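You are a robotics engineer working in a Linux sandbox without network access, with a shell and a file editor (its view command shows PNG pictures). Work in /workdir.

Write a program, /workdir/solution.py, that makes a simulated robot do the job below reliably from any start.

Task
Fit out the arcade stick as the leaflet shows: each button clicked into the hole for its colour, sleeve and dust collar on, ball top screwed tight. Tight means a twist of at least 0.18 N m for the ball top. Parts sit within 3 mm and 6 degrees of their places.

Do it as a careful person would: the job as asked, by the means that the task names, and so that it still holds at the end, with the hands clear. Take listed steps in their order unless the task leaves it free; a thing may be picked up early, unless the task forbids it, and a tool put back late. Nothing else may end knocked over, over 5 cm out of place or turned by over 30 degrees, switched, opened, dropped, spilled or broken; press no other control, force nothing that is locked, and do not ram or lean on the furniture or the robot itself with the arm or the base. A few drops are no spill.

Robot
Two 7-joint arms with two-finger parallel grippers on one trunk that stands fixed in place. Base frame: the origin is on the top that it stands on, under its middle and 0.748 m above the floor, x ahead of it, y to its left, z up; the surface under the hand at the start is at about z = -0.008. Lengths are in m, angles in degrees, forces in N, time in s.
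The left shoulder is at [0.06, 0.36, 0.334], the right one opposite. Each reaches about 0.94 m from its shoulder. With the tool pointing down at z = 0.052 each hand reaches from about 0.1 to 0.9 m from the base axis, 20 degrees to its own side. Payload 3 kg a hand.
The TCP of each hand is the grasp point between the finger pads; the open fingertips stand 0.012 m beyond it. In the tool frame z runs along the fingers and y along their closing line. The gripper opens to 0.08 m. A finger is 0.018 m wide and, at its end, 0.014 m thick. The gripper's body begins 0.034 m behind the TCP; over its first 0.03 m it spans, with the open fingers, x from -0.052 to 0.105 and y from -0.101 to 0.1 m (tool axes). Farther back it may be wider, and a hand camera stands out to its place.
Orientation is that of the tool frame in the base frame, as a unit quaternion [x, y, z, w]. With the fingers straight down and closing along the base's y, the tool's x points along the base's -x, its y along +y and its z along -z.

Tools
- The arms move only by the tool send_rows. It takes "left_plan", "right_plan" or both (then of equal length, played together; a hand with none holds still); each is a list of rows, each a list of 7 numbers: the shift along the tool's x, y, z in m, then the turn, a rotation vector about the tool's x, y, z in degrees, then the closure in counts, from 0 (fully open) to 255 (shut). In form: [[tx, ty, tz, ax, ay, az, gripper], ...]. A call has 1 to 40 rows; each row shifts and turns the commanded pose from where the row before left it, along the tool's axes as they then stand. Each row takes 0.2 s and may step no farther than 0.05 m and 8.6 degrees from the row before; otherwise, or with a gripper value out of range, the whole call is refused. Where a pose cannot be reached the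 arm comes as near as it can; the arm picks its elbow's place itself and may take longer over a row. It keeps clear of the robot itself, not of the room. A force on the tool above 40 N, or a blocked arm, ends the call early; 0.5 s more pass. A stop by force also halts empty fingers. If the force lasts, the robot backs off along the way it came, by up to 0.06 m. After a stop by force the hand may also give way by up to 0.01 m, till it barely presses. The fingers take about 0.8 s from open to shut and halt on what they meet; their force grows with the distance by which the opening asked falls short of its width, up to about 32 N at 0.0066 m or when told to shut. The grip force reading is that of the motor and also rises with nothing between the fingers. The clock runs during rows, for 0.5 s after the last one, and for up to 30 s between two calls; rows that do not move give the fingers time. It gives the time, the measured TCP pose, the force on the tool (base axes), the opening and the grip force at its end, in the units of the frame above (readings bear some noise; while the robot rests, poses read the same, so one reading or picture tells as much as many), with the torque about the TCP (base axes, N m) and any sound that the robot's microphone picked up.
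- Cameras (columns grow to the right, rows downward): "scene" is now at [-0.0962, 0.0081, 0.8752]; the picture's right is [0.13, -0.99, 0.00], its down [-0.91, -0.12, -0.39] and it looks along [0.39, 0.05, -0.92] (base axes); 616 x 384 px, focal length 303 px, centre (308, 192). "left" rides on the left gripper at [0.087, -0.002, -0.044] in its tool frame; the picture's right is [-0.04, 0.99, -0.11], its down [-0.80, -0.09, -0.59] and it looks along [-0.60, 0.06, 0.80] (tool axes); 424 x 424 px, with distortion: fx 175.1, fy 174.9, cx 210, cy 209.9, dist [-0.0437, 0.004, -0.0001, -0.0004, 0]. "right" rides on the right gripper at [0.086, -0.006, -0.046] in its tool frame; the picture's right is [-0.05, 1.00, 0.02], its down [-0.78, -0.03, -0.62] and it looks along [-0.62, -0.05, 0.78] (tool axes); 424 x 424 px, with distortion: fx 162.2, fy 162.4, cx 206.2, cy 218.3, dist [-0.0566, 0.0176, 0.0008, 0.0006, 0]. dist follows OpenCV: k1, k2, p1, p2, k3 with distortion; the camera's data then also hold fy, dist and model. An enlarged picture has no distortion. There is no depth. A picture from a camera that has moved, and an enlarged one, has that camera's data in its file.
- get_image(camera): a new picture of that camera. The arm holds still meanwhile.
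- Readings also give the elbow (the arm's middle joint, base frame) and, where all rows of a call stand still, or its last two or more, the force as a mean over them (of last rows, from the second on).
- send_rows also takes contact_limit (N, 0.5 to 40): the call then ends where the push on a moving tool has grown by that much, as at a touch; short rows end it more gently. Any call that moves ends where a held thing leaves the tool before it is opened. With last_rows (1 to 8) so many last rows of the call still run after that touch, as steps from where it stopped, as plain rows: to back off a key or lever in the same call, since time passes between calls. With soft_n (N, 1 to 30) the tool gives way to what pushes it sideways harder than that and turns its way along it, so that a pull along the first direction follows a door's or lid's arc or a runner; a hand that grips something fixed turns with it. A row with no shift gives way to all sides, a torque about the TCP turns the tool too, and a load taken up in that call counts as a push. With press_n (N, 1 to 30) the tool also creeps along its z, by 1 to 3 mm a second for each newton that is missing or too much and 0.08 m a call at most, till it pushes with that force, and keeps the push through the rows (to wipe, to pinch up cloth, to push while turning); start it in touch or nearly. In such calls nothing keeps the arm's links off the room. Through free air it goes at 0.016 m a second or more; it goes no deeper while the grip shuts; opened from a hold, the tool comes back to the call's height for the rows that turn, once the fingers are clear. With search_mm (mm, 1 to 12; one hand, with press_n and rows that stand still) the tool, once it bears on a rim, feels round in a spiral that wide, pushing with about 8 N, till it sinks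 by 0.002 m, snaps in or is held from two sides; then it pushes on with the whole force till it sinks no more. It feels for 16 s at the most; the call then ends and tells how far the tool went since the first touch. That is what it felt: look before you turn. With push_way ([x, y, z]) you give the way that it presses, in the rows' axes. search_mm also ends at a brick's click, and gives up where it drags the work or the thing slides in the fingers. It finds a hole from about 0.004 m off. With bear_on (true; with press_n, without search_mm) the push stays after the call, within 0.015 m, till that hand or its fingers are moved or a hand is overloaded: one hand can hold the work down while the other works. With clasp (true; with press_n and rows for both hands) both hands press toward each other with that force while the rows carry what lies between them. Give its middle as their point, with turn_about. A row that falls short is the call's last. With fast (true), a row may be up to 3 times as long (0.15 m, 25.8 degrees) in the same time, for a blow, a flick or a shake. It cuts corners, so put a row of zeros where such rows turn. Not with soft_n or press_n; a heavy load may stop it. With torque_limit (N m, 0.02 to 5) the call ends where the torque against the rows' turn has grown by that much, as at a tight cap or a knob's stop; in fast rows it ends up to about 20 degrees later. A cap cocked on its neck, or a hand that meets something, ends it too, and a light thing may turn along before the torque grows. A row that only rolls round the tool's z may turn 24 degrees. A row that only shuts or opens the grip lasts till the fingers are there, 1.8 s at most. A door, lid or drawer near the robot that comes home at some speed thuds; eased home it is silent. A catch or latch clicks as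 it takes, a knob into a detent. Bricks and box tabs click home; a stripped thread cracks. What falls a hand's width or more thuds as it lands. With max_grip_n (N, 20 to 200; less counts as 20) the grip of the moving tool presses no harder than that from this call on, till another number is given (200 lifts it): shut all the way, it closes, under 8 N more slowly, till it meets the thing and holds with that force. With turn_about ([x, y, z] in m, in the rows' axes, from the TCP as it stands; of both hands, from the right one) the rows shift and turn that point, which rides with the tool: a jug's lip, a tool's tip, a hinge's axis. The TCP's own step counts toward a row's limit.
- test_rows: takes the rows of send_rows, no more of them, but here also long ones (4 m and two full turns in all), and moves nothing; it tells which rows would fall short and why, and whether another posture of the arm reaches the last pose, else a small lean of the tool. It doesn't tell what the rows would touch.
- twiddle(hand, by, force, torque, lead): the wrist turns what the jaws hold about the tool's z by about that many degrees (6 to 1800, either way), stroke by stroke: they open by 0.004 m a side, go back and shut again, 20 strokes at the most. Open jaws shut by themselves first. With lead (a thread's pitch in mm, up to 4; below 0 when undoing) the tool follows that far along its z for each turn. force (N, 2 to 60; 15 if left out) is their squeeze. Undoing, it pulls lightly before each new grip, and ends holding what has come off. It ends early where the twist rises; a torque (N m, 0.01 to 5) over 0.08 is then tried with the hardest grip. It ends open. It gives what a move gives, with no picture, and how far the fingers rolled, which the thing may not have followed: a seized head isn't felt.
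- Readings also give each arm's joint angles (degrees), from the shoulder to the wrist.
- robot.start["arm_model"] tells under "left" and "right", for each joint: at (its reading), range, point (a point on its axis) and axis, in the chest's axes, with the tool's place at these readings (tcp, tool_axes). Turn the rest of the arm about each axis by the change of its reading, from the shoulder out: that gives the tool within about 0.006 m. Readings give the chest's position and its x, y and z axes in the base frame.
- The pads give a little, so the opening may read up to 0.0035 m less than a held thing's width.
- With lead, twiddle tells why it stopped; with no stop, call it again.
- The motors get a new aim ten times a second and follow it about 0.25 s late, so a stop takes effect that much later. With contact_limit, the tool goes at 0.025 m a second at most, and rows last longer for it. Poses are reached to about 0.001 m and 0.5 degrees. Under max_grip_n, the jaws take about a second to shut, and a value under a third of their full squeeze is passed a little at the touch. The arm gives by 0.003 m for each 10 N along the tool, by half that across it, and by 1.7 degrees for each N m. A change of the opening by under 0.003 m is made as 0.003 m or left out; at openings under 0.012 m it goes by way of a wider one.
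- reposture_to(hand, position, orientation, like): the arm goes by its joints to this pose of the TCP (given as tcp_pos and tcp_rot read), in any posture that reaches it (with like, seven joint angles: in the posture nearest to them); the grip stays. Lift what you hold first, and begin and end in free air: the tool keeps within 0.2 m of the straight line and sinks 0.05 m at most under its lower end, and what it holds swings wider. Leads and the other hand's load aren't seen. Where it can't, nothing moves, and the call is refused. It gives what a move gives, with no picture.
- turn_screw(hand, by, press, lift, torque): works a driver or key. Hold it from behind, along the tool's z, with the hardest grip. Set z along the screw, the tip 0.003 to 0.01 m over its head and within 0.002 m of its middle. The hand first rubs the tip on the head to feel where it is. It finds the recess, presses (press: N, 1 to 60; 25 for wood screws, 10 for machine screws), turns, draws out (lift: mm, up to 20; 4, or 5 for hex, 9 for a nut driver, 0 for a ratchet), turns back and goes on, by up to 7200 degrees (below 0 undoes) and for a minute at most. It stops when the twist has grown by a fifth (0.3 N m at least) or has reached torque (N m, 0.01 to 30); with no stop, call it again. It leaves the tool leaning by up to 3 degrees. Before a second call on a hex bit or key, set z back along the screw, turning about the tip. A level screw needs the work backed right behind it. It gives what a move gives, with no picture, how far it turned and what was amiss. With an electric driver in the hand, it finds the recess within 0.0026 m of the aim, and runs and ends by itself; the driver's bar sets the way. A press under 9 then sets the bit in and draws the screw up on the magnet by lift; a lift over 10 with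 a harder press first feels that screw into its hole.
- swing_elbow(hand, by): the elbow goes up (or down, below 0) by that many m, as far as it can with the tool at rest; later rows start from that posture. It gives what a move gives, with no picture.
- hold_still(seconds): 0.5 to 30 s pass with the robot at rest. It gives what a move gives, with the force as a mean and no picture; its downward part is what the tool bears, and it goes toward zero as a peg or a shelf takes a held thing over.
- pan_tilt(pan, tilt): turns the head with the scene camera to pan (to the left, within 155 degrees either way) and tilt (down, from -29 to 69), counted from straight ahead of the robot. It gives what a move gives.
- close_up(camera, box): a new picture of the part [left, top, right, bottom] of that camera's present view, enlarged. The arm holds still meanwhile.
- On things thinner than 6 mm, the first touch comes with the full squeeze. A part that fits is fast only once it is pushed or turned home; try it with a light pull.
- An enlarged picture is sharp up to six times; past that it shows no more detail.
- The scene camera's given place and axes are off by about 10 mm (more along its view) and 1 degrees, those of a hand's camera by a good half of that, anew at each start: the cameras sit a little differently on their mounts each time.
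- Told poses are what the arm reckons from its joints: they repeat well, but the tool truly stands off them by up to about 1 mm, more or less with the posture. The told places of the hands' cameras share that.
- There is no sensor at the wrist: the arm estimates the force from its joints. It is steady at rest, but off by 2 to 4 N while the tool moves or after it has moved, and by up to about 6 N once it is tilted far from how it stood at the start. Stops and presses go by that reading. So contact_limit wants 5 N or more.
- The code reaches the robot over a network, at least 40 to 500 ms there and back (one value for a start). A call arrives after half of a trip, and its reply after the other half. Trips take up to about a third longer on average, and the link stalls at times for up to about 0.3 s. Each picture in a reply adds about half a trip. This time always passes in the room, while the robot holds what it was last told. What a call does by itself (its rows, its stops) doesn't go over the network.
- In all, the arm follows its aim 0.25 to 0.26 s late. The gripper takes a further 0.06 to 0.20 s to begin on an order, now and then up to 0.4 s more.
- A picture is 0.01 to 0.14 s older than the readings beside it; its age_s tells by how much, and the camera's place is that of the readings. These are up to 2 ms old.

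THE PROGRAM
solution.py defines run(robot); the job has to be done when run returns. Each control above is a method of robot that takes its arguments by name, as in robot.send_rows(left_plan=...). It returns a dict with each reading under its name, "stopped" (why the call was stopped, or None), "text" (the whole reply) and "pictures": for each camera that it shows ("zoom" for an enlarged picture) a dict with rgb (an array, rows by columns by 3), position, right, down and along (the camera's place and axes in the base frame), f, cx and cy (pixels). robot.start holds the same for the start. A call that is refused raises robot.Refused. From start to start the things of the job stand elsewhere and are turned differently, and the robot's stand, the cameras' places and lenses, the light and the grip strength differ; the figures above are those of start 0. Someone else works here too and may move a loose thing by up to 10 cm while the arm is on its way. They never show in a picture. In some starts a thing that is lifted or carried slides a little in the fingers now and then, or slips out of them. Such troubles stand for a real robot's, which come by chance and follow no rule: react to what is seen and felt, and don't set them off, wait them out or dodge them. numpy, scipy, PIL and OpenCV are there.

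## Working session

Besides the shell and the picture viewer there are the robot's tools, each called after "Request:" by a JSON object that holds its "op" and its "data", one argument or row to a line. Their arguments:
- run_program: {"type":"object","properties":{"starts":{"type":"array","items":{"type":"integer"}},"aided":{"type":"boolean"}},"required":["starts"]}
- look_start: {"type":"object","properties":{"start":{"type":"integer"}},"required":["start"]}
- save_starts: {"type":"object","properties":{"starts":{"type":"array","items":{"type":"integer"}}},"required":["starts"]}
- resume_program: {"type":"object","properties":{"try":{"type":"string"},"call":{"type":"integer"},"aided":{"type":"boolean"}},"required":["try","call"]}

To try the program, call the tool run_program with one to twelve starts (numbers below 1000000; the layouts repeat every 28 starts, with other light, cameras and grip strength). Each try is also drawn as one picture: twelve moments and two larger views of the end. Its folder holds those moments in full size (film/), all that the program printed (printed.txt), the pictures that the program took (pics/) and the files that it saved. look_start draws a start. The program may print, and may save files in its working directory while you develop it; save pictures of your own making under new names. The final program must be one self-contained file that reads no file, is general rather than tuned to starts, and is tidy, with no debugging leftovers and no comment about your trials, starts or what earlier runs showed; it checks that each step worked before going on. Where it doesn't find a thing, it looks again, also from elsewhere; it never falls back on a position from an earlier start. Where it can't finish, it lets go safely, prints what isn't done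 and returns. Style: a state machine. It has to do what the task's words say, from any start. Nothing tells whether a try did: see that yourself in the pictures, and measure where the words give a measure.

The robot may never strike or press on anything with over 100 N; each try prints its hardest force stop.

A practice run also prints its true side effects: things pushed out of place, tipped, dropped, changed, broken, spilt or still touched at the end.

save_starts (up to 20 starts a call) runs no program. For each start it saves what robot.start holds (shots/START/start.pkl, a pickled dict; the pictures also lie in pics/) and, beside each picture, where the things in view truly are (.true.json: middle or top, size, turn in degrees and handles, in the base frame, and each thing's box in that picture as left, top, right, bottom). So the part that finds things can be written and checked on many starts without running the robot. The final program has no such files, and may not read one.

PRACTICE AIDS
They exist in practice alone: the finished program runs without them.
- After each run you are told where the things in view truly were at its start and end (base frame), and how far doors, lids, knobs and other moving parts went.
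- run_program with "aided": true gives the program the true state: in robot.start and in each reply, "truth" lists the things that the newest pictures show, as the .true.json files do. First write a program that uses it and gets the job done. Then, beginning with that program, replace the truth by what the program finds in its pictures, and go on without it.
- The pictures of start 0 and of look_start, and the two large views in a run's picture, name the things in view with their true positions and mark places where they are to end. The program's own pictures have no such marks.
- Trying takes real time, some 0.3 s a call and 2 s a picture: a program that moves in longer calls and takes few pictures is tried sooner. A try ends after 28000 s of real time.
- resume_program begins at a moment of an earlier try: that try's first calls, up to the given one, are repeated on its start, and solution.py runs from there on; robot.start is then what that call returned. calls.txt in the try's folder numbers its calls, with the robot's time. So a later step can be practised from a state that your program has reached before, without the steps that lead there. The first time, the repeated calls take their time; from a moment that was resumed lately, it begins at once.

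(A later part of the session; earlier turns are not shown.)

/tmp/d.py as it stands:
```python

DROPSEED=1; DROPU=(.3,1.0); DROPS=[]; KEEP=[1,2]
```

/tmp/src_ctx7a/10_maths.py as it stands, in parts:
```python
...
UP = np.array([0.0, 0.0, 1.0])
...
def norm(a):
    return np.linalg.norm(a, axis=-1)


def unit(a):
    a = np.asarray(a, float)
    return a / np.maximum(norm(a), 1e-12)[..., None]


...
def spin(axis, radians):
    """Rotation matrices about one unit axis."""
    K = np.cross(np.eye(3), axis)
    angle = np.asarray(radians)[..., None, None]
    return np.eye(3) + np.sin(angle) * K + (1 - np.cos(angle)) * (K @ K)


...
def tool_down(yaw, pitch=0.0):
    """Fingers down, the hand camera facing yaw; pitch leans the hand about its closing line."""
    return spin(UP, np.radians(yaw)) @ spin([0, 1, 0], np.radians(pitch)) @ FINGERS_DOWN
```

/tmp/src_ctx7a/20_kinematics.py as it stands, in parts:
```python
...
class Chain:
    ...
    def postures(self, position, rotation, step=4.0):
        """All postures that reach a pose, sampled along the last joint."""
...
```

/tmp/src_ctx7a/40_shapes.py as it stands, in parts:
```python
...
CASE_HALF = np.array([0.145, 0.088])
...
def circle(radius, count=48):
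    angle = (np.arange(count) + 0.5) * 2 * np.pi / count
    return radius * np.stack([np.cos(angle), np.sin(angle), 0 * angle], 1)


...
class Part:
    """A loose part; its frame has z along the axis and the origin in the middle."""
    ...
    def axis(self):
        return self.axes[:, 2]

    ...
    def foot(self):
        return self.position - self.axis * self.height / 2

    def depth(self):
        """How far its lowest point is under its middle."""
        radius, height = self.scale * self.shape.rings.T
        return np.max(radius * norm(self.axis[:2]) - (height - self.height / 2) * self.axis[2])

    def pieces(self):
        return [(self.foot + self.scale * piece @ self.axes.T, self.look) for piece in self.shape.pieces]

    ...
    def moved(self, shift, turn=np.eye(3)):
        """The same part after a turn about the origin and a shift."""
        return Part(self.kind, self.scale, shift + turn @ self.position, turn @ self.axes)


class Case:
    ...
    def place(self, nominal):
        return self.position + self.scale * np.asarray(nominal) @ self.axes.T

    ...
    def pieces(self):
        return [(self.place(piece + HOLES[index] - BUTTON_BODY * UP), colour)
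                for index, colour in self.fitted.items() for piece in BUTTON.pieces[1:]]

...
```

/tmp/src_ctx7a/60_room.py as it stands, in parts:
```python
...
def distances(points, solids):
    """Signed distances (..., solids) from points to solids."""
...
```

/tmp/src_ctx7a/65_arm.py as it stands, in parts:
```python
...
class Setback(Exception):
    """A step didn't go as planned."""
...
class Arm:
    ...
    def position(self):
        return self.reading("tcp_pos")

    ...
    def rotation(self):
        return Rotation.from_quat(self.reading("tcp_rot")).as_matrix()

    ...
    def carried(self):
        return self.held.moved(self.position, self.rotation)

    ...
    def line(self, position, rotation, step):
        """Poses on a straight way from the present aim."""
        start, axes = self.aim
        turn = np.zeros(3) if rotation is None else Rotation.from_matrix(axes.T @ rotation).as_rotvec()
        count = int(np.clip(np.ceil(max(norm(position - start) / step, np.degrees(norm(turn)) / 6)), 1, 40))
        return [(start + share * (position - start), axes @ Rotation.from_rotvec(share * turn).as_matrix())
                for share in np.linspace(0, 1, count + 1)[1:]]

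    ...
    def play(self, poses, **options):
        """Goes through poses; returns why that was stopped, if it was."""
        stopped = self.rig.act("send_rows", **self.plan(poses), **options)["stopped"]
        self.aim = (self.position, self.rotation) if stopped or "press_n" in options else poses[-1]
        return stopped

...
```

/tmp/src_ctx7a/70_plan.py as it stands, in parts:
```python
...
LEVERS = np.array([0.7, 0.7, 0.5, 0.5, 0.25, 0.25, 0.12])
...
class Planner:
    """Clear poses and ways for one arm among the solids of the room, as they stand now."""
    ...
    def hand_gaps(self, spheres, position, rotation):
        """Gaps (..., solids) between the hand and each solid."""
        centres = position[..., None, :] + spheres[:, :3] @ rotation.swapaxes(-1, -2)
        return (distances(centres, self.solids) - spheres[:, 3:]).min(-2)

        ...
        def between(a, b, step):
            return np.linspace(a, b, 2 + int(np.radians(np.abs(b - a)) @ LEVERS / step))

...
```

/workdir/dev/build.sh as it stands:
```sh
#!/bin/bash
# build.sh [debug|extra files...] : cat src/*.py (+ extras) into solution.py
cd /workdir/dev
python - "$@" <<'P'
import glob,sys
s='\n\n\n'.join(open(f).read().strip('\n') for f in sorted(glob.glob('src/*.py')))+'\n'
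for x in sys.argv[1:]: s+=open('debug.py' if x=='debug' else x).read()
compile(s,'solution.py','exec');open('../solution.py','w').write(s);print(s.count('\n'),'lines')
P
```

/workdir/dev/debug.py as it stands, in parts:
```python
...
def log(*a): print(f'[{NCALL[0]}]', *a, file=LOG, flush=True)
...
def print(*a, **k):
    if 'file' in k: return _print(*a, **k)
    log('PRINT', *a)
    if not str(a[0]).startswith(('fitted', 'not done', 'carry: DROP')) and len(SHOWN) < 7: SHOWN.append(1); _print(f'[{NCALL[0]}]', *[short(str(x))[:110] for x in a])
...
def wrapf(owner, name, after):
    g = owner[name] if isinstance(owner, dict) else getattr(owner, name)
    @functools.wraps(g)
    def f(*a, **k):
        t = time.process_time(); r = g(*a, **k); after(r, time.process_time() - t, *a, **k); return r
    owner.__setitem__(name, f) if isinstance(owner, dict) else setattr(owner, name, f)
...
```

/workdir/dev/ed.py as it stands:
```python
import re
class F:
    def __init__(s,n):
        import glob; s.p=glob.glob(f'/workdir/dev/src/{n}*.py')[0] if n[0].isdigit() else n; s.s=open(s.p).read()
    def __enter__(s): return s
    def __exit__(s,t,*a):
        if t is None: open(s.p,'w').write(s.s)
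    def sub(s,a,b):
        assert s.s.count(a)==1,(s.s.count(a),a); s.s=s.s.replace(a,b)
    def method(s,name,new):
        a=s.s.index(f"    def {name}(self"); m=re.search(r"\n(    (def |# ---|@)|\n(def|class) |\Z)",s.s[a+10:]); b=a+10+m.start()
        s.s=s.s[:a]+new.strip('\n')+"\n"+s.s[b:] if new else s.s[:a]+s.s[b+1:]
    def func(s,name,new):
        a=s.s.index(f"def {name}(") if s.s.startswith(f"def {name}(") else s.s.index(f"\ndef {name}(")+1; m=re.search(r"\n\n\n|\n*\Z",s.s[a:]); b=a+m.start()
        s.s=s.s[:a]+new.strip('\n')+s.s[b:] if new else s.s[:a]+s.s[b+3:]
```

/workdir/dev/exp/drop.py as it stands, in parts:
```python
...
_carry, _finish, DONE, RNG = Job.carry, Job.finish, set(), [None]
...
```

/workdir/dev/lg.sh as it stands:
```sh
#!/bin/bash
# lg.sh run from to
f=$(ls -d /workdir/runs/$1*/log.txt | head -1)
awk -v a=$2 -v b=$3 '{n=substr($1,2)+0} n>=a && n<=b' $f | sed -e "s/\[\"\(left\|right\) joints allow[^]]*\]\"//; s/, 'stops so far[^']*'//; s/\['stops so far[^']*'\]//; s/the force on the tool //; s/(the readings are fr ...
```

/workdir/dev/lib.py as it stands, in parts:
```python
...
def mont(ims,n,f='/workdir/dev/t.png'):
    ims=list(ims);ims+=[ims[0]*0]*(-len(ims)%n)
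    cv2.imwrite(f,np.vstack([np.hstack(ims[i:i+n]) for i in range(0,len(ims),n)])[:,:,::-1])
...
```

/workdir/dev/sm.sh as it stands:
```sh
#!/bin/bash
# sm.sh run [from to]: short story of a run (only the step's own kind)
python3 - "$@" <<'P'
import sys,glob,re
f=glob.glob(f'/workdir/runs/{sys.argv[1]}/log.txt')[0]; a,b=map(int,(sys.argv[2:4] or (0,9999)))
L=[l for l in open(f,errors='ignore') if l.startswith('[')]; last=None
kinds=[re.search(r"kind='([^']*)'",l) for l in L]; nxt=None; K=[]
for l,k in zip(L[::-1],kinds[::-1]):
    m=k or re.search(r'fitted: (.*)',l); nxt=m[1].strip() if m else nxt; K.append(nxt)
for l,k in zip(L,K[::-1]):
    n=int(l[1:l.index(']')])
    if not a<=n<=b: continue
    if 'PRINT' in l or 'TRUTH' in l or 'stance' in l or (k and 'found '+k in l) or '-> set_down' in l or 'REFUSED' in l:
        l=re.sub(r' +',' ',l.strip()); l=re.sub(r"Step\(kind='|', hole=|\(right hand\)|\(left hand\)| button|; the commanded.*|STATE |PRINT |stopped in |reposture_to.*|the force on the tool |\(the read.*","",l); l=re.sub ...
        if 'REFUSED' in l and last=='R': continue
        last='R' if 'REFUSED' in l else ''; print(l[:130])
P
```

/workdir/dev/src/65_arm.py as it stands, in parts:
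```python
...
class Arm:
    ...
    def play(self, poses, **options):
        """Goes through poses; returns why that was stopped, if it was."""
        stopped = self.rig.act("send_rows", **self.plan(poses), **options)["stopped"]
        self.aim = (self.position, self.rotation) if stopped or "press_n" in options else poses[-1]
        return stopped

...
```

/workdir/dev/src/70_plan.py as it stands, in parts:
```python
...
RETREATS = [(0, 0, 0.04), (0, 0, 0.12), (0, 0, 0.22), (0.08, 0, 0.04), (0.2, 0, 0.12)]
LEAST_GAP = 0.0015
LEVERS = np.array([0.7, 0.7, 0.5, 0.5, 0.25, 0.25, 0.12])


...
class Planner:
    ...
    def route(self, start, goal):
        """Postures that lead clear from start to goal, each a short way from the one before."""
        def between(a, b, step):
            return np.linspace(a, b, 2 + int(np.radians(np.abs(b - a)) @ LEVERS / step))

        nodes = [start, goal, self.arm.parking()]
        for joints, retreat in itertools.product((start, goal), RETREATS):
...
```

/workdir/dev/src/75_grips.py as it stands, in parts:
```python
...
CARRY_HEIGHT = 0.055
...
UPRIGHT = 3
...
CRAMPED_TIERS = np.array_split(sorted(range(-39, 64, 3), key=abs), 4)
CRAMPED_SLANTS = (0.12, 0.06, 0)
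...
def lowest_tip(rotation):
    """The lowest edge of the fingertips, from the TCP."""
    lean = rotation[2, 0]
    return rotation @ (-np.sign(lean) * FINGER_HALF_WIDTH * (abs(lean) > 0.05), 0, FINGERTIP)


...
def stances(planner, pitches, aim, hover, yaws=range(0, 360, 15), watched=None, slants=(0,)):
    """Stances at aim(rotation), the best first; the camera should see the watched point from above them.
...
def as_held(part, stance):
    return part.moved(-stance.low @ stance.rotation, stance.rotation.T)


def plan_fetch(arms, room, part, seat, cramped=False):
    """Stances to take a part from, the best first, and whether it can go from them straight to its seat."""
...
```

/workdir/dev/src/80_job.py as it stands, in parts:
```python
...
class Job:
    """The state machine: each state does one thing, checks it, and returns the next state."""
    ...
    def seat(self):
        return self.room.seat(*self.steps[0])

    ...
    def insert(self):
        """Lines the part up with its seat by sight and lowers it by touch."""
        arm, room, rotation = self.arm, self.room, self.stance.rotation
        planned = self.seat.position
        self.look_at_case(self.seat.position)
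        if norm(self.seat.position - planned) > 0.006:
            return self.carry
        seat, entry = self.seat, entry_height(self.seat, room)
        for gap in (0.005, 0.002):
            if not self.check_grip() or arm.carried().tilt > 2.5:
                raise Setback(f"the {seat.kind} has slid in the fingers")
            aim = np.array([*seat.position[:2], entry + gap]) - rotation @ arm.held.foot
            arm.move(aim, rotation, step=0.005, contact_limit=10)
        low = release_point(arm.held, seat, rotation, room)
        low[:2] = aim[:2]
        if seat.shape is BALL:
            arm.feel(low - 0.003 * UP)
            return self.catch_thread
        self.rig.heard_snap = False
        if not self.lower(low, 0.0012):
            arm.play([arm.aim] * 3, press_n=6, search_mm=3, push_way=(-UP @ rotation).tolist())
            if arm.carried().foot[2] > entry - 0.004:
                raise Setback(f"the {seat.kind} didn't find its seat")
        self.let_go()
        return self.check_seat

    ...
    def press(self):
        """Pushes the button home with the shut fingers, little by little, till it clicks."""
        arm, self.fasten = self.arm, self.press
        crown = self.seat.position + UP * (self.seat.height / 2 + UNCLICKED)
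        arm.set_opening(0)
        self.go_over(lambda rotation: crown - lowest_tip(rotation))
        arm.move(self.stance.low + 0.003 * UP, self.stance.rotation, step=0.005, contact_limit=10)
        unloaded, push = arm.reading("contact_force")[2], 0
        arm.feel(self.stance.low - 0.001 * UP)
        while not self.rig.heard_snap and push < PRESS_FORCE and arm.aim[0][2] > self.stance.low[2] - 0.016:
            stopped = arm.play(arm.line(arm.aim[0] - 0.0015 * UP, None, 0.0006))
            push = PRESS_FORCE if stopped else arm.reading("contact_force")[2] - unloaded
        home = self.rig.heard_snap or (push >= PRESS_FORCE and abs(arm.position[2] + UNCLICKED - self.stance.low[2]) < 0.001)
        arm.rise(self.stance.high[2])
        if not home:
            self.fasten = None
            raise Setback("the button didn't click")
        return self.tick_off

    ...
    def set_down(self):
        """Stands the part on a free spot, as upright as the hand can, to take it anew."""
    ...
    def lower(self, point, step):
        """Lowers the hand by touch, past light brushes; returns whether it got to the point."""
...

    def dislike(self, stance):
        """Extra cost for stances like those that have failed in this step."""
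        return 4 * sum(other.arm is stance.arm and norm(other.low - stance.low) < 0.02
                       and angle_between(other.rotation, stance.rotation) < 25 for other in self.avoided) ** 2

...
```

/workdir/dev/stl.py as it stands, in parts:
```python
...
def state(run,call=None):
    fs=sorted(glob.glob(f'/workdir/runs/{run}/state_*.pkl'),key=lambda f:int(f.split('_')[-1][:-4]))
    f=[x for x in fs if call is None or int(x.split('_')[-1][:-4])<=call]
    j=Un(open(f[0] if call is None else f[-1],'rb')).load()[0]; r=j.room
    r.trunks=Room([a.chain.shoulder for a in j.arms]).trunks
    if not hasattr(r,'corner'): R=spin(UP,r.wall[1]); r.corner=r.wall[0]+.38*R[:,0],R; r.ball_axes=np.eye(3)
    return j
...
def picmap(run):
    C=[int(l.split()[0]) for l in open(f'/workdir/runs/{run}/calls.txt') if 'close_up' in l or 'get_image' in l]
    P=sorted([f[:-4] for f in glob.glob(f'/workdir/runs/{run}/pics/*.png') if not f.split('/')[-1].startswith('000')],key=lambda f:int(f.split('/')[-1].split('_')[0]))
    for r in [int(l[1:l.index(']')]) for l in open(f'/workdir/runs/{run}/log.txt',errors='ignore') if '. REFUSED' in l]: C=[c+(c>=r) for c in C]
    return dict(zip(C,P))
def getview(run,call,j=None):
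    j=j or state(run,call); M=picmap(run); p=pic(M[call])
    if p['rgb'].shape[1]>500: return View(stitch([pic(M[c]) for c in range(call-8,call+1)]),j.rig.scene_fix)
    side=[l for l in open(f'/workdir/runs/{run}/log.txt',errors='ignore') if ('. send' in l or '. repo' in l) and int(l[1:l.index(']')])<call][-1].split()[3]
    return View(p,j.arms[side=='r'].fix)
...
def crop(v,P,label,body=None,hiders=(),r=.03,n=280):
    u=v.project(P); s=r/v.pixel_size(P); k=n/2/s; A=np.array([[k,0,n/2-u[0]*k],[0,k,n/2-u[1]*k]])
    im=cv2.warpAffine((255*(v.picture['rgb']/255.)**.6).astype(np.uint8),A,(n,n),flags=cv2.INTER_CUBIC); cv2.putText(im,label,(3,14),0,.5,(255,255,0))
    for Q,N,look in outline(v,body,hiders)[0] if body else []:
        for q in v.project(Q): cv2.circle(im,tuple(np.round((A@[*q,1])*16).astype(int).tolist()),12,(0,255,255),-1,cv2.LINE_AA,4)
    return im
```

```bash
cd /workdir/dev && python - <<'P'
from ed import *
with F('70') as f:
    f.sub('''        def between(a, b, step):
            return np.linspace(a, b, 2 + int(np.radians(np.abs(b - a)) @ LEVERS / step))
''','''        def between(a, b, step):
            rolls = abs(b[4] - a[4]) / LOADED_ROLL if self.arm.held else 0
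            return np.linspace(a, b, 2 + int(max(np.radians(np.abs(b - a)) @ LEVERS / step, rolls)))
''')
    f.sub("LEAST_GAP = 0.0015\n","LEAST_GAP = 0.0015\nLOADED_ROLL = 28\n")
P
cat > t1.py <<'P'
from stl import *
j=state('035_start13',470); room=j.room
p=[p for p in j.room.parts if p.kind=='sleeve'][0]; print(p.position,p.axis,p.score,p.radius,p.height, room.table)
print('gap of sleeve to trunk', distances(np.concatenate([x for x,_ in p.pieces()]),room.trunks[False]).min(0)[:4])
M=picmap('035_start13'); ims=[]
for c in [c for c in M if 427<c<450]:
    try: v=getview('035_start13',c,j)
    except Exception as e: continue
    if c in (441,447): ims.append(crop(v,p.position,str(c),p,(),.08,450))
    print(c,v.size,end=';')
mont(ims,2)
P
rm -f t.png; OMP_NUM_THREADS=1 python t1.py
```

```text
[ 0.0476 -0.0402 -0.0013] [-1.     -0.0012  0.0003] 0.8130434782608695 0.0068308165142121425 0.02571601511232807 -0.008088484299510597
gap of sleeve to trunk [-0.0068  0.0458  0.0759  0.1018]
441 [616 384];442 [1821 1135];447 [424 424];
```

View /workdir/dev/t.png

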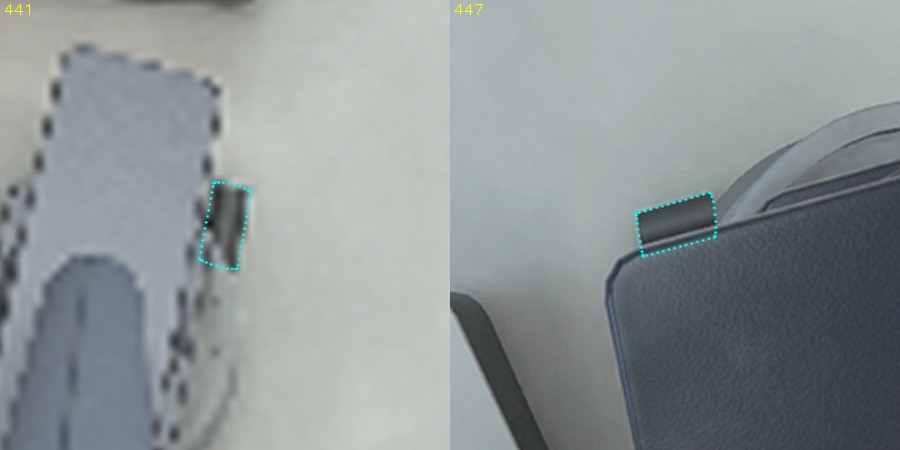

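```bash
cd /workdir/dev && python - <<'P'
from ed import *
with F('75') as f:
    f.func('freeing_stances','''
def freeing_stances(arms, room, part):
    """Stances to draw a fallen part away from what it lies against, however it comes to sit in the jaws."""
    support, found = room.support(part.position), []
    watched = np.array([*part.position[:2], support + 0.007])
    points = np.concatenate([points for points, _ in part.pieces()])
    for share, pitches in itertools.product((0, 0.7, 1.3) if part.tilt > UPRIGHT else (), CRAMPED_TIERS):
        for arm, side in itertools.product(arms, {share, -share}):
            def aim(rotation):
                way = unit(rotation[:, 0] * (1, 1, 0))
                point = part.position + side * way * np.ptp(points @ way) / 2
                return np.array([*point[:2], max(point[2] + 0.006, support + 0.0025 - lowest_tip(rotation)[2])])

            planner = Planner(arm, room, np.hypot(2 * part.radius, part.height) + 0.006, without=part)
            found += stances(planner, pitches, aim, room.case.position[2] + CARRY_HEIGHT, range(0, 360, 10), watched, CRAMPED_SLANTS)
        if found:
            break
    return found
''')
P
cat > t1.py <<'P'
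from stl import *
j=state('035_start13',470); room=j.room
p=[p for p in j.room.parts if p.kind=='sleeve'][0]
def test(p,name):
    room.parts=[p]; t=time.time(); n=len(plan_fetch(j.arms,room,p,j.seat)[0]); S=sorted(freeing_stances(j.arms,room,p),key=stance_cost) if not n else []
    print(name,n,len(S),'%.1fs'%(time.time()-t),*[(s.arm.name,round(s.cost,1),int(s.pitch),(as_held(p,s).position*1e3).round(1),as_held(p,s).axis.round(2)) for s in S[:1]])
test(p,'mast')
c=room.case
for kind,tilt in(('sleeve',90),('red button',83.5)):
  for side in (1,-1):
    for h in (0,30,60,90,150):
        q=Part(kind,c.scale,np.zeros(3),c.axes@spin(UP,np.radians(h))@spin([0,1,0],np.radians(tilt))); pts=np.concatenate([x for x,_ in q.pieces()])
        q.position=c.place((0,side*CASE_HALF[1],0))+side*c.axes[:,1]*(-(pts@c.axes[:,1]*side).min()); q.position[2]=room.table+q.depth(); test(q,(kind,side,h))
P
OMP_NUM_THREADS=1 python t1.py | sed 's/array//g; s/np.float64//g; s/  */ /g'
```

```text
mast 0 0 3.1s
('sleeve', 1, 0) 0 0 3.0s
('sleeve', 1, 30) 0 2 2.3s ('right', (9.4), 6, ([-16.8, 0. , 6.8]), ([0.49, 0.87, 0.05]))
('sleeve', 1, 60) 0 0 3.1s
('sleeve', 1, 90) 1 0 0.3s
('sleeve', 1, 150) 0 0 3.1s
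('sleeve', -1, 0) 0 12 2.5s ('right', (5.9), -9, ([-7.5, -0. , 10.2]), ([ 0.01, -1. , -0. ]))
('sleeve', -1, 30) 0 8 0.8s ('right', (4.9), -9, ([1.4, 0. , 8.8]), ([-0.49, -0.87, 0.08]))
('sleeve', -1, 60) 0 12 0.8s ('right', (4.2), -9, ([1.4, 0. , 8.8]), ([-0.85, -0.51, 0.13]))
('sleeve', -1, 90) 0 8 0.8s ('right', (4.7), -9, ([1.4, 0. , 8.8]), ([-0.99, -0.01, 0.16]))
('sleeve', -1, 150) 0 8 0.8s ('right', (4.9), -9, ([1.4, 0. , 8.8]), ([-0.5 , 0.86, 0.08]))
('red button', 1, 0) 0 10 0.8s ('right', (6.7), 3, ([-0.3, 0. , 6. ]), ([-0. , 0.99, -0.11]))
('red button', 1, 30) 0 16 0.9s ('right', (6.4), 6, ([-0.6, 0. , 6. ]), ([ 0.5 , 0.86, -0.06]))
('red button', 1, 60) 0 16 0.9s ('right', (6.4), 6, ([-0.6, 0. , 6. ]), ([ 0.86, 0.5 , -0.02]))
('red button', 1, 90) 26 0 0.6s
('red button', 1, 150) 0 16 0.9s ('right', (6.4), 6, ([-0.6, 0. , 6. ]), ([ 0.51, -0.86, -0.06]))
('red button', -1, 0) 0 26 1.0s ('right', (2.3), -6, ([0.6, 0. , 6. ]), ([-0.01, -0.99, -0.11]))
('red button', -1, 30) 0 36 1.1s ('right', (2.1), -6, ([0.6, 0. , 6. ]), ([-0.5 , -0.86, -0.06]))
('red button', -1, 60) 0 26 1.0s ('right', (2.3), -6, ([0.6, 0. , 6. ]), ([-0.86, -0.5 , -0.02]))
('red button', -1, 90) 0 24 1.0s ('right', (2.8), -6, ([0.6, 0. , 6. ]), ([-1. , -0.01, -0.01]))
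('red button', -1, 150) 0 36 1.1s ('right', (2.1), -6, ([0.6, 0. , 6. ]), ([-0.51, 0.86, -0.06]))
```

```bash
cd /workdir/dev && cat > t2.py <<'P'
from stl import *
j=state('035_start13',470); room=j.room
p=[p for p in j.room.parts if p.kind=='sleeve'][0]; c=room.case; print(c.position,c.axes[:,0],c.place((0,CASE_HALF[1],0)))
points=np.concatenate([x for x,_ in p.pieces()])
for op in (.035,.0206):
  for arm in j.arms:
    pl=Planner(arm,room,op,without=p); R=[]
    for side,pitch,yaw in itertools.product((0,.7,-.7,1.3,-1.3),range(-39,64,3),range(0,360,10)):
        rot=tool_down(yaw,pitch); way=unit(rot[:,0]*(1,1,0)); pt=p.position+side*way*np.ptp(points@way)/2; pt[2]=max(pt[2]+.006,room.table+.0025-lowest_tip(rot)[2])
        g=pl.hand_gaps(pl.hand,pt,rot); R.append((round(float(g.min())*1e3,1),int(g.argmin()),side,pitch,yaw,len(arm.chain.postures(pt,rot,6.)) if g.min()>0 else -1))
    print(op,arm.name,sorted(R)[::-1][:6])
P
OMP_NUM_THREADS=1 python t2.py
```

```text
[0.1881 0.1171 0.0421] [-0.1676  0.9858  0.    ] [0.101  0.1023 0.0421]
0.035 left [(-0.2, 0, -1.3, 54, 290, -1), (-0.2, 0, -1.3, 51, 290, -1), (-1.3, 21, -1.3, 48, 290, -1), (-2.0, 21, -1.3, 45, 290, -1), (-2.3, 2, -1.3, 42, 290, -1), (-2.7, 21, 1.3, -33, 110, -1)]
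0.035 right [(-0.2, 0, -1.3, 54, 290, -1), (-0.2, 0, -1.3, 51, 290, -1), (-1.3, 21, -1.3, 48, 290, -1), (-2.0, 21, -1.3, 45, 290, -1), (-2.3, 2, -1.3, 42, 290, -1), (-2.7, 21, 1.3, -33, 110, -1)]
0.0206 left [(0.6, 0, -1.3, 54, 290, 27), (-0.2, 21, -1.3, 51, 290, -1), (-1.3, 21, -1.3, 48, 290, -1), (-2.0, 21, -1.3, 45, 290, -1), (-2.3, 2, -1.3, 42, 290, -1), (-2.7, 21, 1.3, -33, 110, -1)]
0.0206 right [(0.6, 0, -1.3, 54, 290, 34), (-0.2, 21, -1.3, 51, 290, -1), (-1.3, 21, -1.3, 48, 290, -1), (-2.0, 21, -1.3, 45, 290, -1), (-2.3, 2, -1.3, 42, 290, -1), (-2.7, 21, 1.3, -33, 110, -1)]
```

```bash
cd /workdir/dev && cat exp/drop.py exp/tumble.py
```

```text
# ---- DEV: practice drops
MOST_TRIES = 9; LIMITS[:] = 2500, 3000
_carry, _finish, DONE, RNG = Job.carry, Job.finish, set(), [None]
def carry(j):
    arm = j.arm; RNG[0] = RNG[0] or np.random.default_rng([DROPSEED, int(j.room.case.position[0] * 1e2)])
    if len(j.steps) in DONE or arm.held.kind != j.steps[0].kind or len(j.steps) not in DROPS: return _carry(j)
    DONE.add(len(j.steps)); P = Planner(arm, j.room, arm.opening)
    for u in [RNG[0].uniform(*DROPU), .5, .25, 0]:
        to = arm.position + u * (j.seat.position - arm.position) * (1, 1, 0) + .01 * UP
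        if P.slide(arm.joints, [(to, arm.rotation)]) is not None: break
    poses = arm.line(to, None, .012); poses = [poses[0]] * (4 - len(poses)) + poses
    plan = arm.plan(poses); rows = plan[arm.name + '_plan']
    for r in rows[-3:]: r[6] = 255 * (1 - (arm.opening + .006) / .08)
    j.rig.act('send_rows', **plan); arm.aim = poses[-1]; arm.play([arm.aim] * 3)
    raise Setback('DROP')
def finish(j):
    if not j.steps or j.room.doubt: return _finish(j)
    print('SKIPPED', j.steps[0])
    if j.arm and j.arm.held: j.lay_down()
    j.steps.pop(0); j.tries, j.avoided, j.last_seen, j.fasten = 0, [], None, None
    return j.choose
Job.carry, Job.finish = carry, finish
def lo(r, dt, j):
    log('TRUTH', [(t['name'][:6], np.round(np.array(t['centre']) * 1e3).tolist(), t['tilt']) for t in TRUTH if t['name'] == NAMES[j.steps[0].kind]], 'plate %.0f' % (j.room.case.position[2] * 1e3))
wrapf(Job, 'look_over', lo)
_cal = Job.calibrate
def calibrate(j):
    r = _cal(j); keep = sorted(globals().get('KEEP', DROPS)); j.steps = [s for i, s in enumerate(j.steps) if 11 - i in keep]; keep = [k for k in keep if k]; DROPS[:] = [keep.index(d) + 1 for d in DROPS if d]; return r
Job.calibrate = calibrate

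MOST_TRIES = 12
_cal2, _insp, FAKES = Job.calibrate, Job.inspect_ball, [0]
def fake(j, heading):
    j.ball_upright = False; j.room.ball_axes = spin(UP, heading) @ spin([0, 1, 0], RNG[0].uniform(.7, 2))
    for p in j.room.parts:
        if p.shape is BALL: p.axes = j.room.ball_axes
def calibrate(j):
    r = _cal2(j); RNG[0] = np.random.default_rng([DROPSEED, int(j.room.case.position[0] * 1e2)]); fake(j, RNG[0].uniform(0, 7)); FAKES[0] = RNG[0].integers(2); return r
def inspect_ball(j):
    r = _insp(j); a = j.room.ball_axes[:, 2]
    if FAKES[0]: FAKES[0] = 0; fake(j, np.arctan2(-a[1], -a[0]))
    return r
Job.calibrate, Job.inspect_ball = calibrate, inspect_ball
```

```bash
cd /workdir/dev && cat > exp/lying.py <<'P'

# ---- DEV: lay the part on its side, then force the freeing grip once
MOST_TRIES = 14
_up, _ways, _free, _grasp, FORCE = upright_pitch, Job.ways_to_take, freeing_stances, Job.grasp, [0]
def carry(j):
    global upright_pitch
    if len(j.steps) in DONE or j.arm.held.kind != j.steps[0].kind: return _carry(j)
    DONE.add(len(j.steps)); RNG[0] = RNG[0] or np.random.default_rng(DROPSEED); held = j.arm.held
    upright_pitch = lambda h: 63 if h is held else _up(h)
    try: j.set_down()
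    finally: upright_pitch = _up
    FORCE[0] = 1; j.room.parts = [p for p in j.room.parts if p.kind != held.kind or p.tilt > 30 or norm(p.position - j.last_seen) < .08]
    return j.choose
def ways_to_take(j, parts):
    if FORCE[0] and any(p.tilt > 30 and p.kind == j.steps[0].kind for p in j.room.parts): return []
    return _ways(j, parts)
def freeing_stances(arms, room, part):
    S = _free(arms, room, part); return [s._replace(cost=s.cost + RNG[0].uniform(0, 20)) for s in S]
def grasp(j):
    log('PRINT grasping', np.round(as_held(j.part, j.stance).axis, 2).tolist()); r = _grasp(j); FORCE[0] = 0; log('PRINT got', j.arm.opening); return r
Job.carry, Job.ways_to_take, Job.grasp = carry, ways_to_take, grasp
P
printf '\nDROPSEED=1; DROPU=(.3,1.0); DROPS=[3,9,10,11]; KEEP=[3,9,10,11]\n' > /tmp/d.py; ./build.sh debug exp/drop.py exp/lying.py /tmp/d.py
```

```text
2258 lines
```

Request:
{"op": "run_program", "data": {
  "starts": [2,3],
  "aided": true
}}

```text
start 2: the program ran to its end; ended at 847 s after 519 calls; force stops 0; side effects: none; picture: runs/037_start2/film.png
truly, at the start (base frame, m): arcade stick case middle [0.26, 0.082, 0.035], turned 177.0 degrees; dust collar middle [0.386, -0.13, -0.001], turned 33.0 degrees; red arcade button middle [0.503, -0.131, 0.007], turned -146.0 degrees; blue arcade button middle [0.133, -0.162, 0.007], turned -117.0 degrees; green arcade button middle [0.078, -0.209, 0.007], turned -130.0 degrees; yellow arcade button middle [0.235, 0.264, 0.007], turned -14.0 degrees; green arcade button middle [0.325, -0.064, 0.007], turned -40.0 degrees; yellow arcade button middle [0.154, 0.223, 0.007], turned 166.0 degrees; red arcade button middle [0.334, -0.172, 0.007], turned -94.0 degrees; blue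 arcade button middle [0.32, -0.218, 0.007], turned -144.0 degrees; ball top middle [0.432, 0.319, 0.01], turned 98.0 degrees; arcade stick leaflet middle [0.576, 0.177, 0.118], turned -93.0 degrees; dust filter middle [0.364, -0.348, -0.003], turned -98.0 degrees; white fan middle [0.386, -0.445, 0.001], turned -50.0 degrees; dust filter middle [0.275, -0.337, -0.003], turned -126.0 degrees; speed knob middle [0.424, -0.508, 0.002], turned 83.0 degrees
truly, at the end (base frame, m): 
truly, parts that move: second window sash turns from 0 (shut) to 80 (open) degrees: 0 at the start, 0 to 0 on the way, 0 at the end
left [] real 705 s cpu 116

start 3: the program ran to its end; ended at 683 s after 409 calls; force stops 1, the hardest at 72 N; side effects: none; picture: runs/037_start3/film.png
truly, at the start (base frame, m): arcade stick case middle [0.311, 0.057, 0.038], turned -101.0 degrees; shaft sleeve middle [0.126, 0.171, 0.007], turned 100.0 degrees; dust collar middle [0.47, 0.132, -0.001], turned 45.0 degrees; red arcade button middle [0.12, 0.031, 0.008], turned -16.0 degrees; blue arcade button middle [0.161, -0.023, 0.008], turned 110.0 degrees; green arcade button middle [0.416, 0.237, 0.008], turned 36.0 degrees; yellow arcade button middle [0.46, -0.133, 0.008], turned -176.0 degrees; green arcade button middle [0.415, -0.26, 0.008], turned 162.0 degrees; yellow arcade button middle [0.077, -0.059, 0.008], turned -99.0 degrees; red arcade button middle [0.29, -0.208, 0.008], turned 152.0 degrees; blue arcade button middle [0.307, 0.263, 0.008], turned -151.0 degrees; ball top middle [0.429, -0.053, 0.011], turned -14.0 degrees; arcade stick leaflet middle [0.619, 0.051, 0.12], turned -91.0 degrees; dust filter middle [0.384, -0.335, -0.003],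 turned -90.0 degrees; white fan middle [0.378, -0.423, 0.001], turned -64.0 degrees; thumb nut middle [0.411, -0.472, 0.0], turned 128.0 degrees
truly, at the end (base frame, m): arcade stick case middle [0.311, 0.057, 0.038], turned -101.0 degrees; shaft sleeve middle [0.328, 0.148, 0.06], turned 84.0 degrees; dust collar middle [0.47, 0.132, -0.001], turned 45.0 degrees; red arcade button middle [0.12, 0.031, 0.008], turned -16.0 degrees; blue arcade button middle [0.161, -0.023, 0.008], turned 110.0 degrees; green arcade button middle [0.329, -0.029, 0.041], turned -67.0 degrees; yellow arcade button middle [0.311, -0.067, 0.041], turned 139.0 degrees; green arcade button middle [0.415, -0.26, 0.008], turned 162.0 degrees; yellow arcade button middle [0.077, -0.059, 0.008], turned -99.0 degrees; red arcade button middle [0.29, -0.208, 0.008], turned 152.0 degrees; blue arcade button middle [0.337, 0.012, 0.041], turned 63.0 degrees; ball top middle [0.429, -0.053, 0.011], turned -14.0 degrees; second window sash middle [0.848, -0.283, 0.743], turned to 0.0 degrees (shut 0.0, open 80.0)
truly, parts that move: second window sash turns from 0 (shut) to 80 (open) degrees: 0 at the start, 0 to 0 on the way, 0 at the end
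left [] real 556 s cpu 91
```

```bash
cd /workdir/dev && ./sm.sh 037_start3 | grep -v "found\|grasping \[.*, -*0.0, " | cut -c1-100 | head -70; grep -n "72\.* N\|72 N" ../runs/037_start3/log.txt | cut -c1-250 | head; grep -c REFUSED ../runs/037_start2/log.txt; grep -c "fitted" ../runs/037_start2/log.txt; grep SKIPPED ../runs/037_start2/log.txt
```

```text
[65] stance yellow3) right cost 3.5 pitch 0 yaw 150 [ 460 -132 20]
[73] got 0.0335
[83] stance yellow3) right cost 1.7 pitch -12 yaw 130 [345 374 16]
[87] grasping [0.93, 0.15, -0.32]
[91] got 0.0335
[92] -> set_down cpu 0.0
[102] stance yellow3) right cost 4.4 pitch 0 yaw 30 [342 372 21]
[111] got 0.0338
[116] stance yellow3) right cost 2.9 pitch 0 yaw 30 [310 -66 64]
[133] fitted: yellow
[134] stance green2) right cost 3.0 pitch 0 yaw 75 [416 238 20]
[144] got 0.0335
[154] stance green2) right cost 1.6 pitch 6 yaw -130 [425 334 16]
[159] grasping [-0.35, 0.93, -0.15]
[163] got 0.0346
[164] -> set_down cpu 0.0
[172] stance green2) right cost 16 pitch -30 yaw 129 [424 331 14]
[176] grasping [0.8, 0.02, -0.6]
[180] got 0.0335
[181] -> set_down cpu 0.0
[189] stance green2) right cost 3.6 pitch 0 yaw 120 [419 340 20]
[197] got 0.0335
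[200] stance green2) right cost 2.5 pitch 0 yaw 90 [329 -28 64]
[221] fitted: green
[222] stance blue1) right cost 2.7 pitch 0 yaw 75 [307 264 20]
[232] got 0.0338
[240] stance blue1) right cost 2.0 pitch -6 yaw 140 [307 379 16]
[244] grasping [0.96, -0.2, -0.22]
[248] got 0.0348
[249] -> set_down cpu 0.0
[258] stance blue1) right cost 2.6 pitch 0 yaw 120 [413 301 21]
[266] got 0.0338
[269] stance blue1) right cost 1.9 pitch 0 yaw 90 [336 12 64]
[292] fitted: blue
[293] stance sleeveNone) right cost 3.6 pitch 10 yaw -30 [124 171 18]
[301] got 0.0138
[311] stance sleeveNone) right cost 3.6 pitch -12 yaw 100 [382 379 9.7]
[315] stance sleeveNone) right cost 3.7 pitch -12 yaw 20 [382 380 9.7]
[319] grasping [-0.25, -0.97, 0.05]
[323] got 0.0286
[324] -> set_down cpu 0.0
[332] stance sleeveNone) right cost 53 pitch 0 yaw 134 [384 295 8.1]
[336] grasping [1.0, 0.01, 0.0]
[340] got 0.0133
[341] -> set_down cpu 0.0
[354] stance sleeveNone) left cost 39 pitch -15 yaw -60 [370 397 10 ]
[361] stance sleeveNone) left cost 23 pitch -30 yaw 120 [378 383 11 ]
[370] got 0.0133
[371] -> set_down cpu 0.0
[384] stance sleeveNone) right cost 2.9 pitch 0 yaw 120 [381 300 18]
[394] got 0.0133
[398] stance sleeveNone) right cost 1.8 pitch 0 yaw 120 [327 148 72 ]
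[407] fitted: sleeve
4756:[277]    . send r 3 {'press_n': 6, 'search_mm': 3} t 454.5 [337.6  12.1  58.8] F [-0.6  0.9  0.3] Mz 0.22 op 0.0338  row 3 : passed its limit at 72 N  ['the right tool went since the first touch: [0.0001, -0.0002, -0.0128]']
2
4
```

```bash
cd /workdir/dev && ./lg.sh 037_start3 266 292 200 | grep -v best_of; grep -h "search_mm" ../runs/0[23]*/log.txt | sed 's/  */ /g' | cut -c1-230 | tail -12
```

```text
[266] . send r 7 t 441.8 [413.2 300.6 101.4] F [-2.2 0.2 -1. ] Mz 0.0 op 0.0338 
[266] STATE -> carry cpu 0.0
[266] PRINT got 0.0338
[267] fit check_grip blue button [413.4 300.5 88.8] tilt 0.1 s 0.94 err [ 0.4 -0.5 0.8] truetilt 0 moved [ 0.5 0.1 -0. ]
[267] fit check_grip blue button [413.6 300.1 89.1] tilt 0.9 s 0.92 err [ 0.6 -0.9 1.1] truetilt 0 moved [ 1. 0.1 -0.3]
[268] . send r 15 t 445.7 [336.4 12.3 101.5] F [-1.7 -0.7 0.1] Mz 0.03 op 0.0338 
[269] STATE -> insert cpu 0.2
[269] stance Step(kind='blue button', hole=1) right cost 1.9 pitch 0 yaw 90 [336.6 12.3 64.4]
[270] fit look_at_case case s 0.83 moved [ 0.4 0. -0.1] 0.06
[271] fit check_grip blue button [336.6 11.9 89.2] tilt 0.5 s 0.91 err [-0.4 -0.1 1.2] truetilt 0 moved [ 0.3 -0.1 -0.3]
[271] fit check_grip blue button [336.6 11.6 89.4] tilt 1.0 s 0.91 err [-0.4 -0.4 1.4] truetilt 0 moved [ 0.6 -0.1 -0.5]
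[272] . send r 5 {'contact_limit': 10} t 447.6 [336.6 12.4 77.9] F [-0.8 -1. 0.2] Mz 0.15 op 0.0338 
[273] fit check_grip blue button [336.4 11.6 65.9] tilt 0.4 s 0.85 err [-0.6 -0.4 0.9] truetilt 0 moved [ 0.3 0.4 -0.3]
[273] fit check_grip blue button [336.4 11.4 66.1] tilt 1.1 s 0.86 err [-0.6 -0.6 1.1] truetilt 0 moved [ 0.5 0.4 -0.5]
[274] . send r 1 {'contact_limit': 10} t 448.6 [337.3 13.2 74.9] F [-0.3 -1.1 -0.1] Mz 0.11 op 0.0338 
[275] . send r 9 {'contact_limit': 6} t 450.1 [337.5 12.4 71.8] F [ 0.2 -0.7 -0.4] Mz 0.12 op 0.0338 row 5 : changed by as much as was asked 
[276] . send r 7 {'contact_limit': 6} t 451.3 [337.4 12.3 71.5] F [ 0. -0.8 0. ] Mz 0.12 op 0.0338 row 3 : changed by as much as was asked 
[277] . send r 3 {'press_n': 6, 'search_mm': 3} t 454.5 [337.6 12.1 58.8] F [-0.6 0.9 0.3] Mz 0.22 op 0.0338 row 3 : passed its limit at 72 N ['the right tool went since the first touch: [0.0001, -0.0
[278] . send r 2 t 455.7 [337.6 12. 58.8] F [-0.8 0.1 -0.1] Mz 0.22 op 0.0416 
[279] . send r 5 t 457.3 [335.9 12.1 101.3] F [-0.7 -0.1 -1.1] Mz -0.14 op 0.0416 
[279] STATE -> check_seat cpu 0.1
[280] fit is_seated blue button [337.3 11.6 43.7] tilt 0.6 s 0.77 err [ 0.3 -0.4 1.7] truetilt 0 moved [ 0.2 -0.5 1.1]
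[280] STATE -> press cpu 0.0
[281] . send r 2 t 459.4 [336.1 12.1 101. ] F [-0.6 0. -1. ] Mz -0.14 op 0.0 
[282] . send r 1 t 460.6 [336.4 11.3 94.6] F [-0.2 0.1 -0.1] Mz 0.06 op 0.0 
[284] . send r 5 {'contact_limit': 10} t 462.2 [336.8 11.9 72.4] F [-1.5 -1.8 -0.8] Mz 0.09 op 0.0 
[285] . send r 4 {'contact_limit': 6} t 463.6 [336.8 11.5 68.8] F [-0.8 -1.5 -0.8] Mz 0.12 op 0.0 
[286] . send r 3 t 464.8 [336.9 11.7 68.6] F [-1.7 -3. 5. ] Mz 0.13 op 0.0 
[287] . send r 3 t 466.0 [336.9 11.7 68.6] F [-2.4 -3.9 7.2] Mz 0.12 op 0.0 
[288] . send r 3 t 467.2 [337. 11.7 68.5] F [-2.9 -4.7 10.1] Mz 0.13 op 0.0 
[289] . send r 3 t 468.3 [337. 11.7 68.4] F [-4.5 -6.7 15.4] Mz 0.13 op 0.0 
[290] . send r 3 t 469.5 [337. 11.7 68.4] F [-5.2 -7.3 18.1] Mz 0.13 op 0.0 
[291] . send r 3 t 470.7 [336.6 11.7 67.6] F [-5.8 -8. 20.9] Mz 0.14 op 0.0 ['heard: snap']
[292] . send r 4 t 472.1 [336.7 11.6 93.9] F [-1.1 -1.2 -1.3] Mz -0.17 op 0.0 
[292] STATE -> tick_off cpu 0.2
[292] PRINT fitted: blue button
[292] STATE -> choose cpu 0.0
[431] . send r 3 {'press_n': 6, 'search_mm': 3} t 539.4 [288.6 188.2 65.1] F [-0.9 -0.8 0.9] Mz 0.03 op 0.0127 row 3 : it sank and bears again, or is held from two sides ['the right tool went since the first touch: [-0.0002, -0.00
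[201] . send r 3 {'press_n': 6, 'search_mm': 3} t 304.8 [344.3 224.6 54.9] F [ 0.3 -0.4 3.1] Mz -0.04 op 0.0336 row 3 : it sank and bears again, or is held from two sides ['the right tool went since the first touch: [-0.0001, -0.0
[360] . send r 3 {'press_n': 6, 'search_mm': 3} t 609.3 [330. 179.5 60.9] F [ 0.6 -2.4 2.9] Mz -0.03 op 0.0296 row 3 : it sank and bears again, or is held from two sides ['the right tool went since the first touch: [0.0003, -0.000
[399] . send r 3 {'press_n': 6, 'search_mm': 3} t 679.5 [350.1 148. 60.8] F [ 1.6 -2. 1.9] Mz -0.11 op 0.0297 row 3 : passed its limit at 40 N ['the right tool went since the first touch: [-0.0003, -0.0001, 0.0003]']
[436] . send r 3 {'press_n': 6, 'search_mm': 3} t 643.0 [332. 122.7 67.4] F [ 0. -2.9 0.6] Mz -0.03 op 0.0207 row 3 : it sank and bears again, or is held from two sides ['the right tool went since the first touch: [0.0002, -0.0012
[563] . send r 3 {'press_n': 6, 'search_mm': 3} t 739.5 [348.3 78.5 73.8] F [-0.1 -1.5 1.3] Mz -0.06 op 0.0125 row 3 : it sank and bears again, or is held from two sides ['the right tool went since the first touch: [-0.0001, -0.00
[213] . send r 3 {'press_n': 6, 'search_mm': 3} t 274.1 [265.2 86.8 53.3] F [-3.9 -2.2 1.4] Mz -0.13 op 0.0307 row 3 : it sank and bears again, or is held from two sides ['the right tool went since the first touch: [-0.0006, -0.00
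[382] . send l 3 {'press_n': 6, 'search_mm': 3} t 482.3 [460.3 97.5 76. ] F [-1. 1. 1.5] Mz 0.0 op 0.0202 row 3 : it sank and bears again, or is held from two sides ['the left tool went since the first touch: [-0.0004, 0.0017, -0.
[90] . send l 3 {'press_n': 6, 'search_mm': 3} t 158.5 [ 217.5 -124.6 54.4] F [-1.4 0.9 0.2] Mz -0.05 op 0.0297 row 3 : it sank and bears again, or is held from two sides ['the left tool went since the first touch: [-0.0002, 0.000
[161] . send l 3 {'press_n': 6, 'search_mm': 3} t 275.8 [248.2 -55. 54.5] F [-2.1 -0.3 0.1] Mz 0.04 op 0.0294 row 3 : passed its limit at 40 N ['the left tool went since the first touch: [0.0009, 0.0035, 0.0001]']
[360] . send l 3 {'press_n': 6, 'search_mm': 3} t 556.5 [210.4 -1.9 54.6] F [-0.6 -0.5 0.8] Mz 0.0 op 0.0294 row 3 : it sank and bears again, or is held from two sides ['the left tool went since the first touch: [-0.0006, 0.0014, 
[277] . send r 3 {'press_n': 6, 'search_mm': 3} t 454.5 [337.6 12.1 58.8] F [-0.6 0.9 0.3] Mz 0.22 op 0.0338 row 3 : passed its limit at 72 N ['the right tool went since the first touch: [0.0001, -0.0002, -0.0128]']
```

```bash
cd /workdir/dev && python - <<'P'
from ed import *
with F('80') as f:
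    f.sub('''        if not self.lower(low, 0.0012):
            arm.play([arm.aim] * 3, press_n=6, search_mm=3, push_way=(-UP @ rotation).tolist())
            if arm.carried().foot[2] > entry - 0.004:
                raise Setback(f"the {seat.kind} didn't find its seat")
''','''        if not self.lower(low, 0.0012) and not self.ease_in(low[2], entry):
            self.avoided.append(self.stance)
            raise Setback(f"the {seat.kind} didn't find its seat")
''')
    f.sub('''    def dislike(self''','''    def ease_in(self, level, entry):
        """Lowers a stuck part from where the rim has pushed it, then from round there; returns whether it went in."""
        arm = self.arm
        for start in arm.position + np.vstack([0 * UP, circle(0.001, 6)]):
            arm.play(arm.line(start + 0.001 * UP, None, 0.001))
            self.lower(np.array([*start[:2], level]), 0.0012)
            if arm.carried().foot[2] < entry - 0.004:
                return True
        return False

    def dislike(self''')
with F('65') as f:
    f.sub('if stopped or "press_n" in options else','if stopped else')
P
grep -n press_n src/*.py; sed -n '/def catch_thread/,/def screw/p' src/80_job.py
cat > exp/miss.py <<'P'

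# ---- DEV: aim errors at the first insertion of each part
_cg = Job.check_grip; Job.carry = _carry; ERR = {}
def check_grip(j):
    r = _cg(j); RNG[0] = RNG[0] or np.random.default_rng([DROPSEED, int(j.room.case.position[0] * 1e2)])
    f = sys._getframe(1)
    if f.f_code.co_name == 'insert' and f.f_locals['gap'] < .003 and len(j.steps) not in DONE:
        DONE.add(len(j.steps)); a = RNG[0].uniform(0, 7); e = RNG[0].uniform(.001, .0026) * np.array([np.cos(a), np.sin(a), 0])
        j.arm.held = j.arm.held.moved(e @ j.arm.rotation); log('PRINT miss', e * 1e3)
    return r
Job.check_grip = check_grip
wrapf(Job, 'ease_in', lambda r, dt, *a: log('PRINT eased', r))
P
printf '\nDROPSEED=1; DROPU=(.3,1.0); DROPS=[1,2,3,8,9,10,11]; KEEP=[1,2,3,8,9,10,11]\n' > /tmp/d.py; ./build.sh debug exp/drop.py exp/miss.py /tmp/d.py
```

```text
    def catch_thread(self):
        """Turns the ball top, still held, till a light pull shows that it is on the thread."""
        arm, pivot = self.arm, self.seat.position
        planner = Planner(arm, self.room, arm.opening)
        for _ in range(2):
            arm.play(arm.arc(pivot, planner.free_turn(arm.joints, pivot, -30), 8, 0.0005))
            self.turned = planner.free_turn(arm.joints, pivot, 90)
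            arm.play(arm.arc(pivot, self.turned, 6, 0.0005), torque_limit=TIGHTENING_TORQUE)
            level, rest = arm.position[2], np.array([*arm.aim[0][:2], arm.position[2]])
            arm.play(arm.line(rest + 0.003 * UP, None, 0.0008))
            caught = arm.position[2] < level + 0.0015
            arm.play(arm.line(rest, None, 0.001))
            if caught:
                self.fasten = self.screw
                self.let_go()
                return self.screw
        print("catch_thread: the thread hasn't caught")
        arm.rise(self.stance.high[2])
        return self.set_down

    def screw(self):
2258 lines
```

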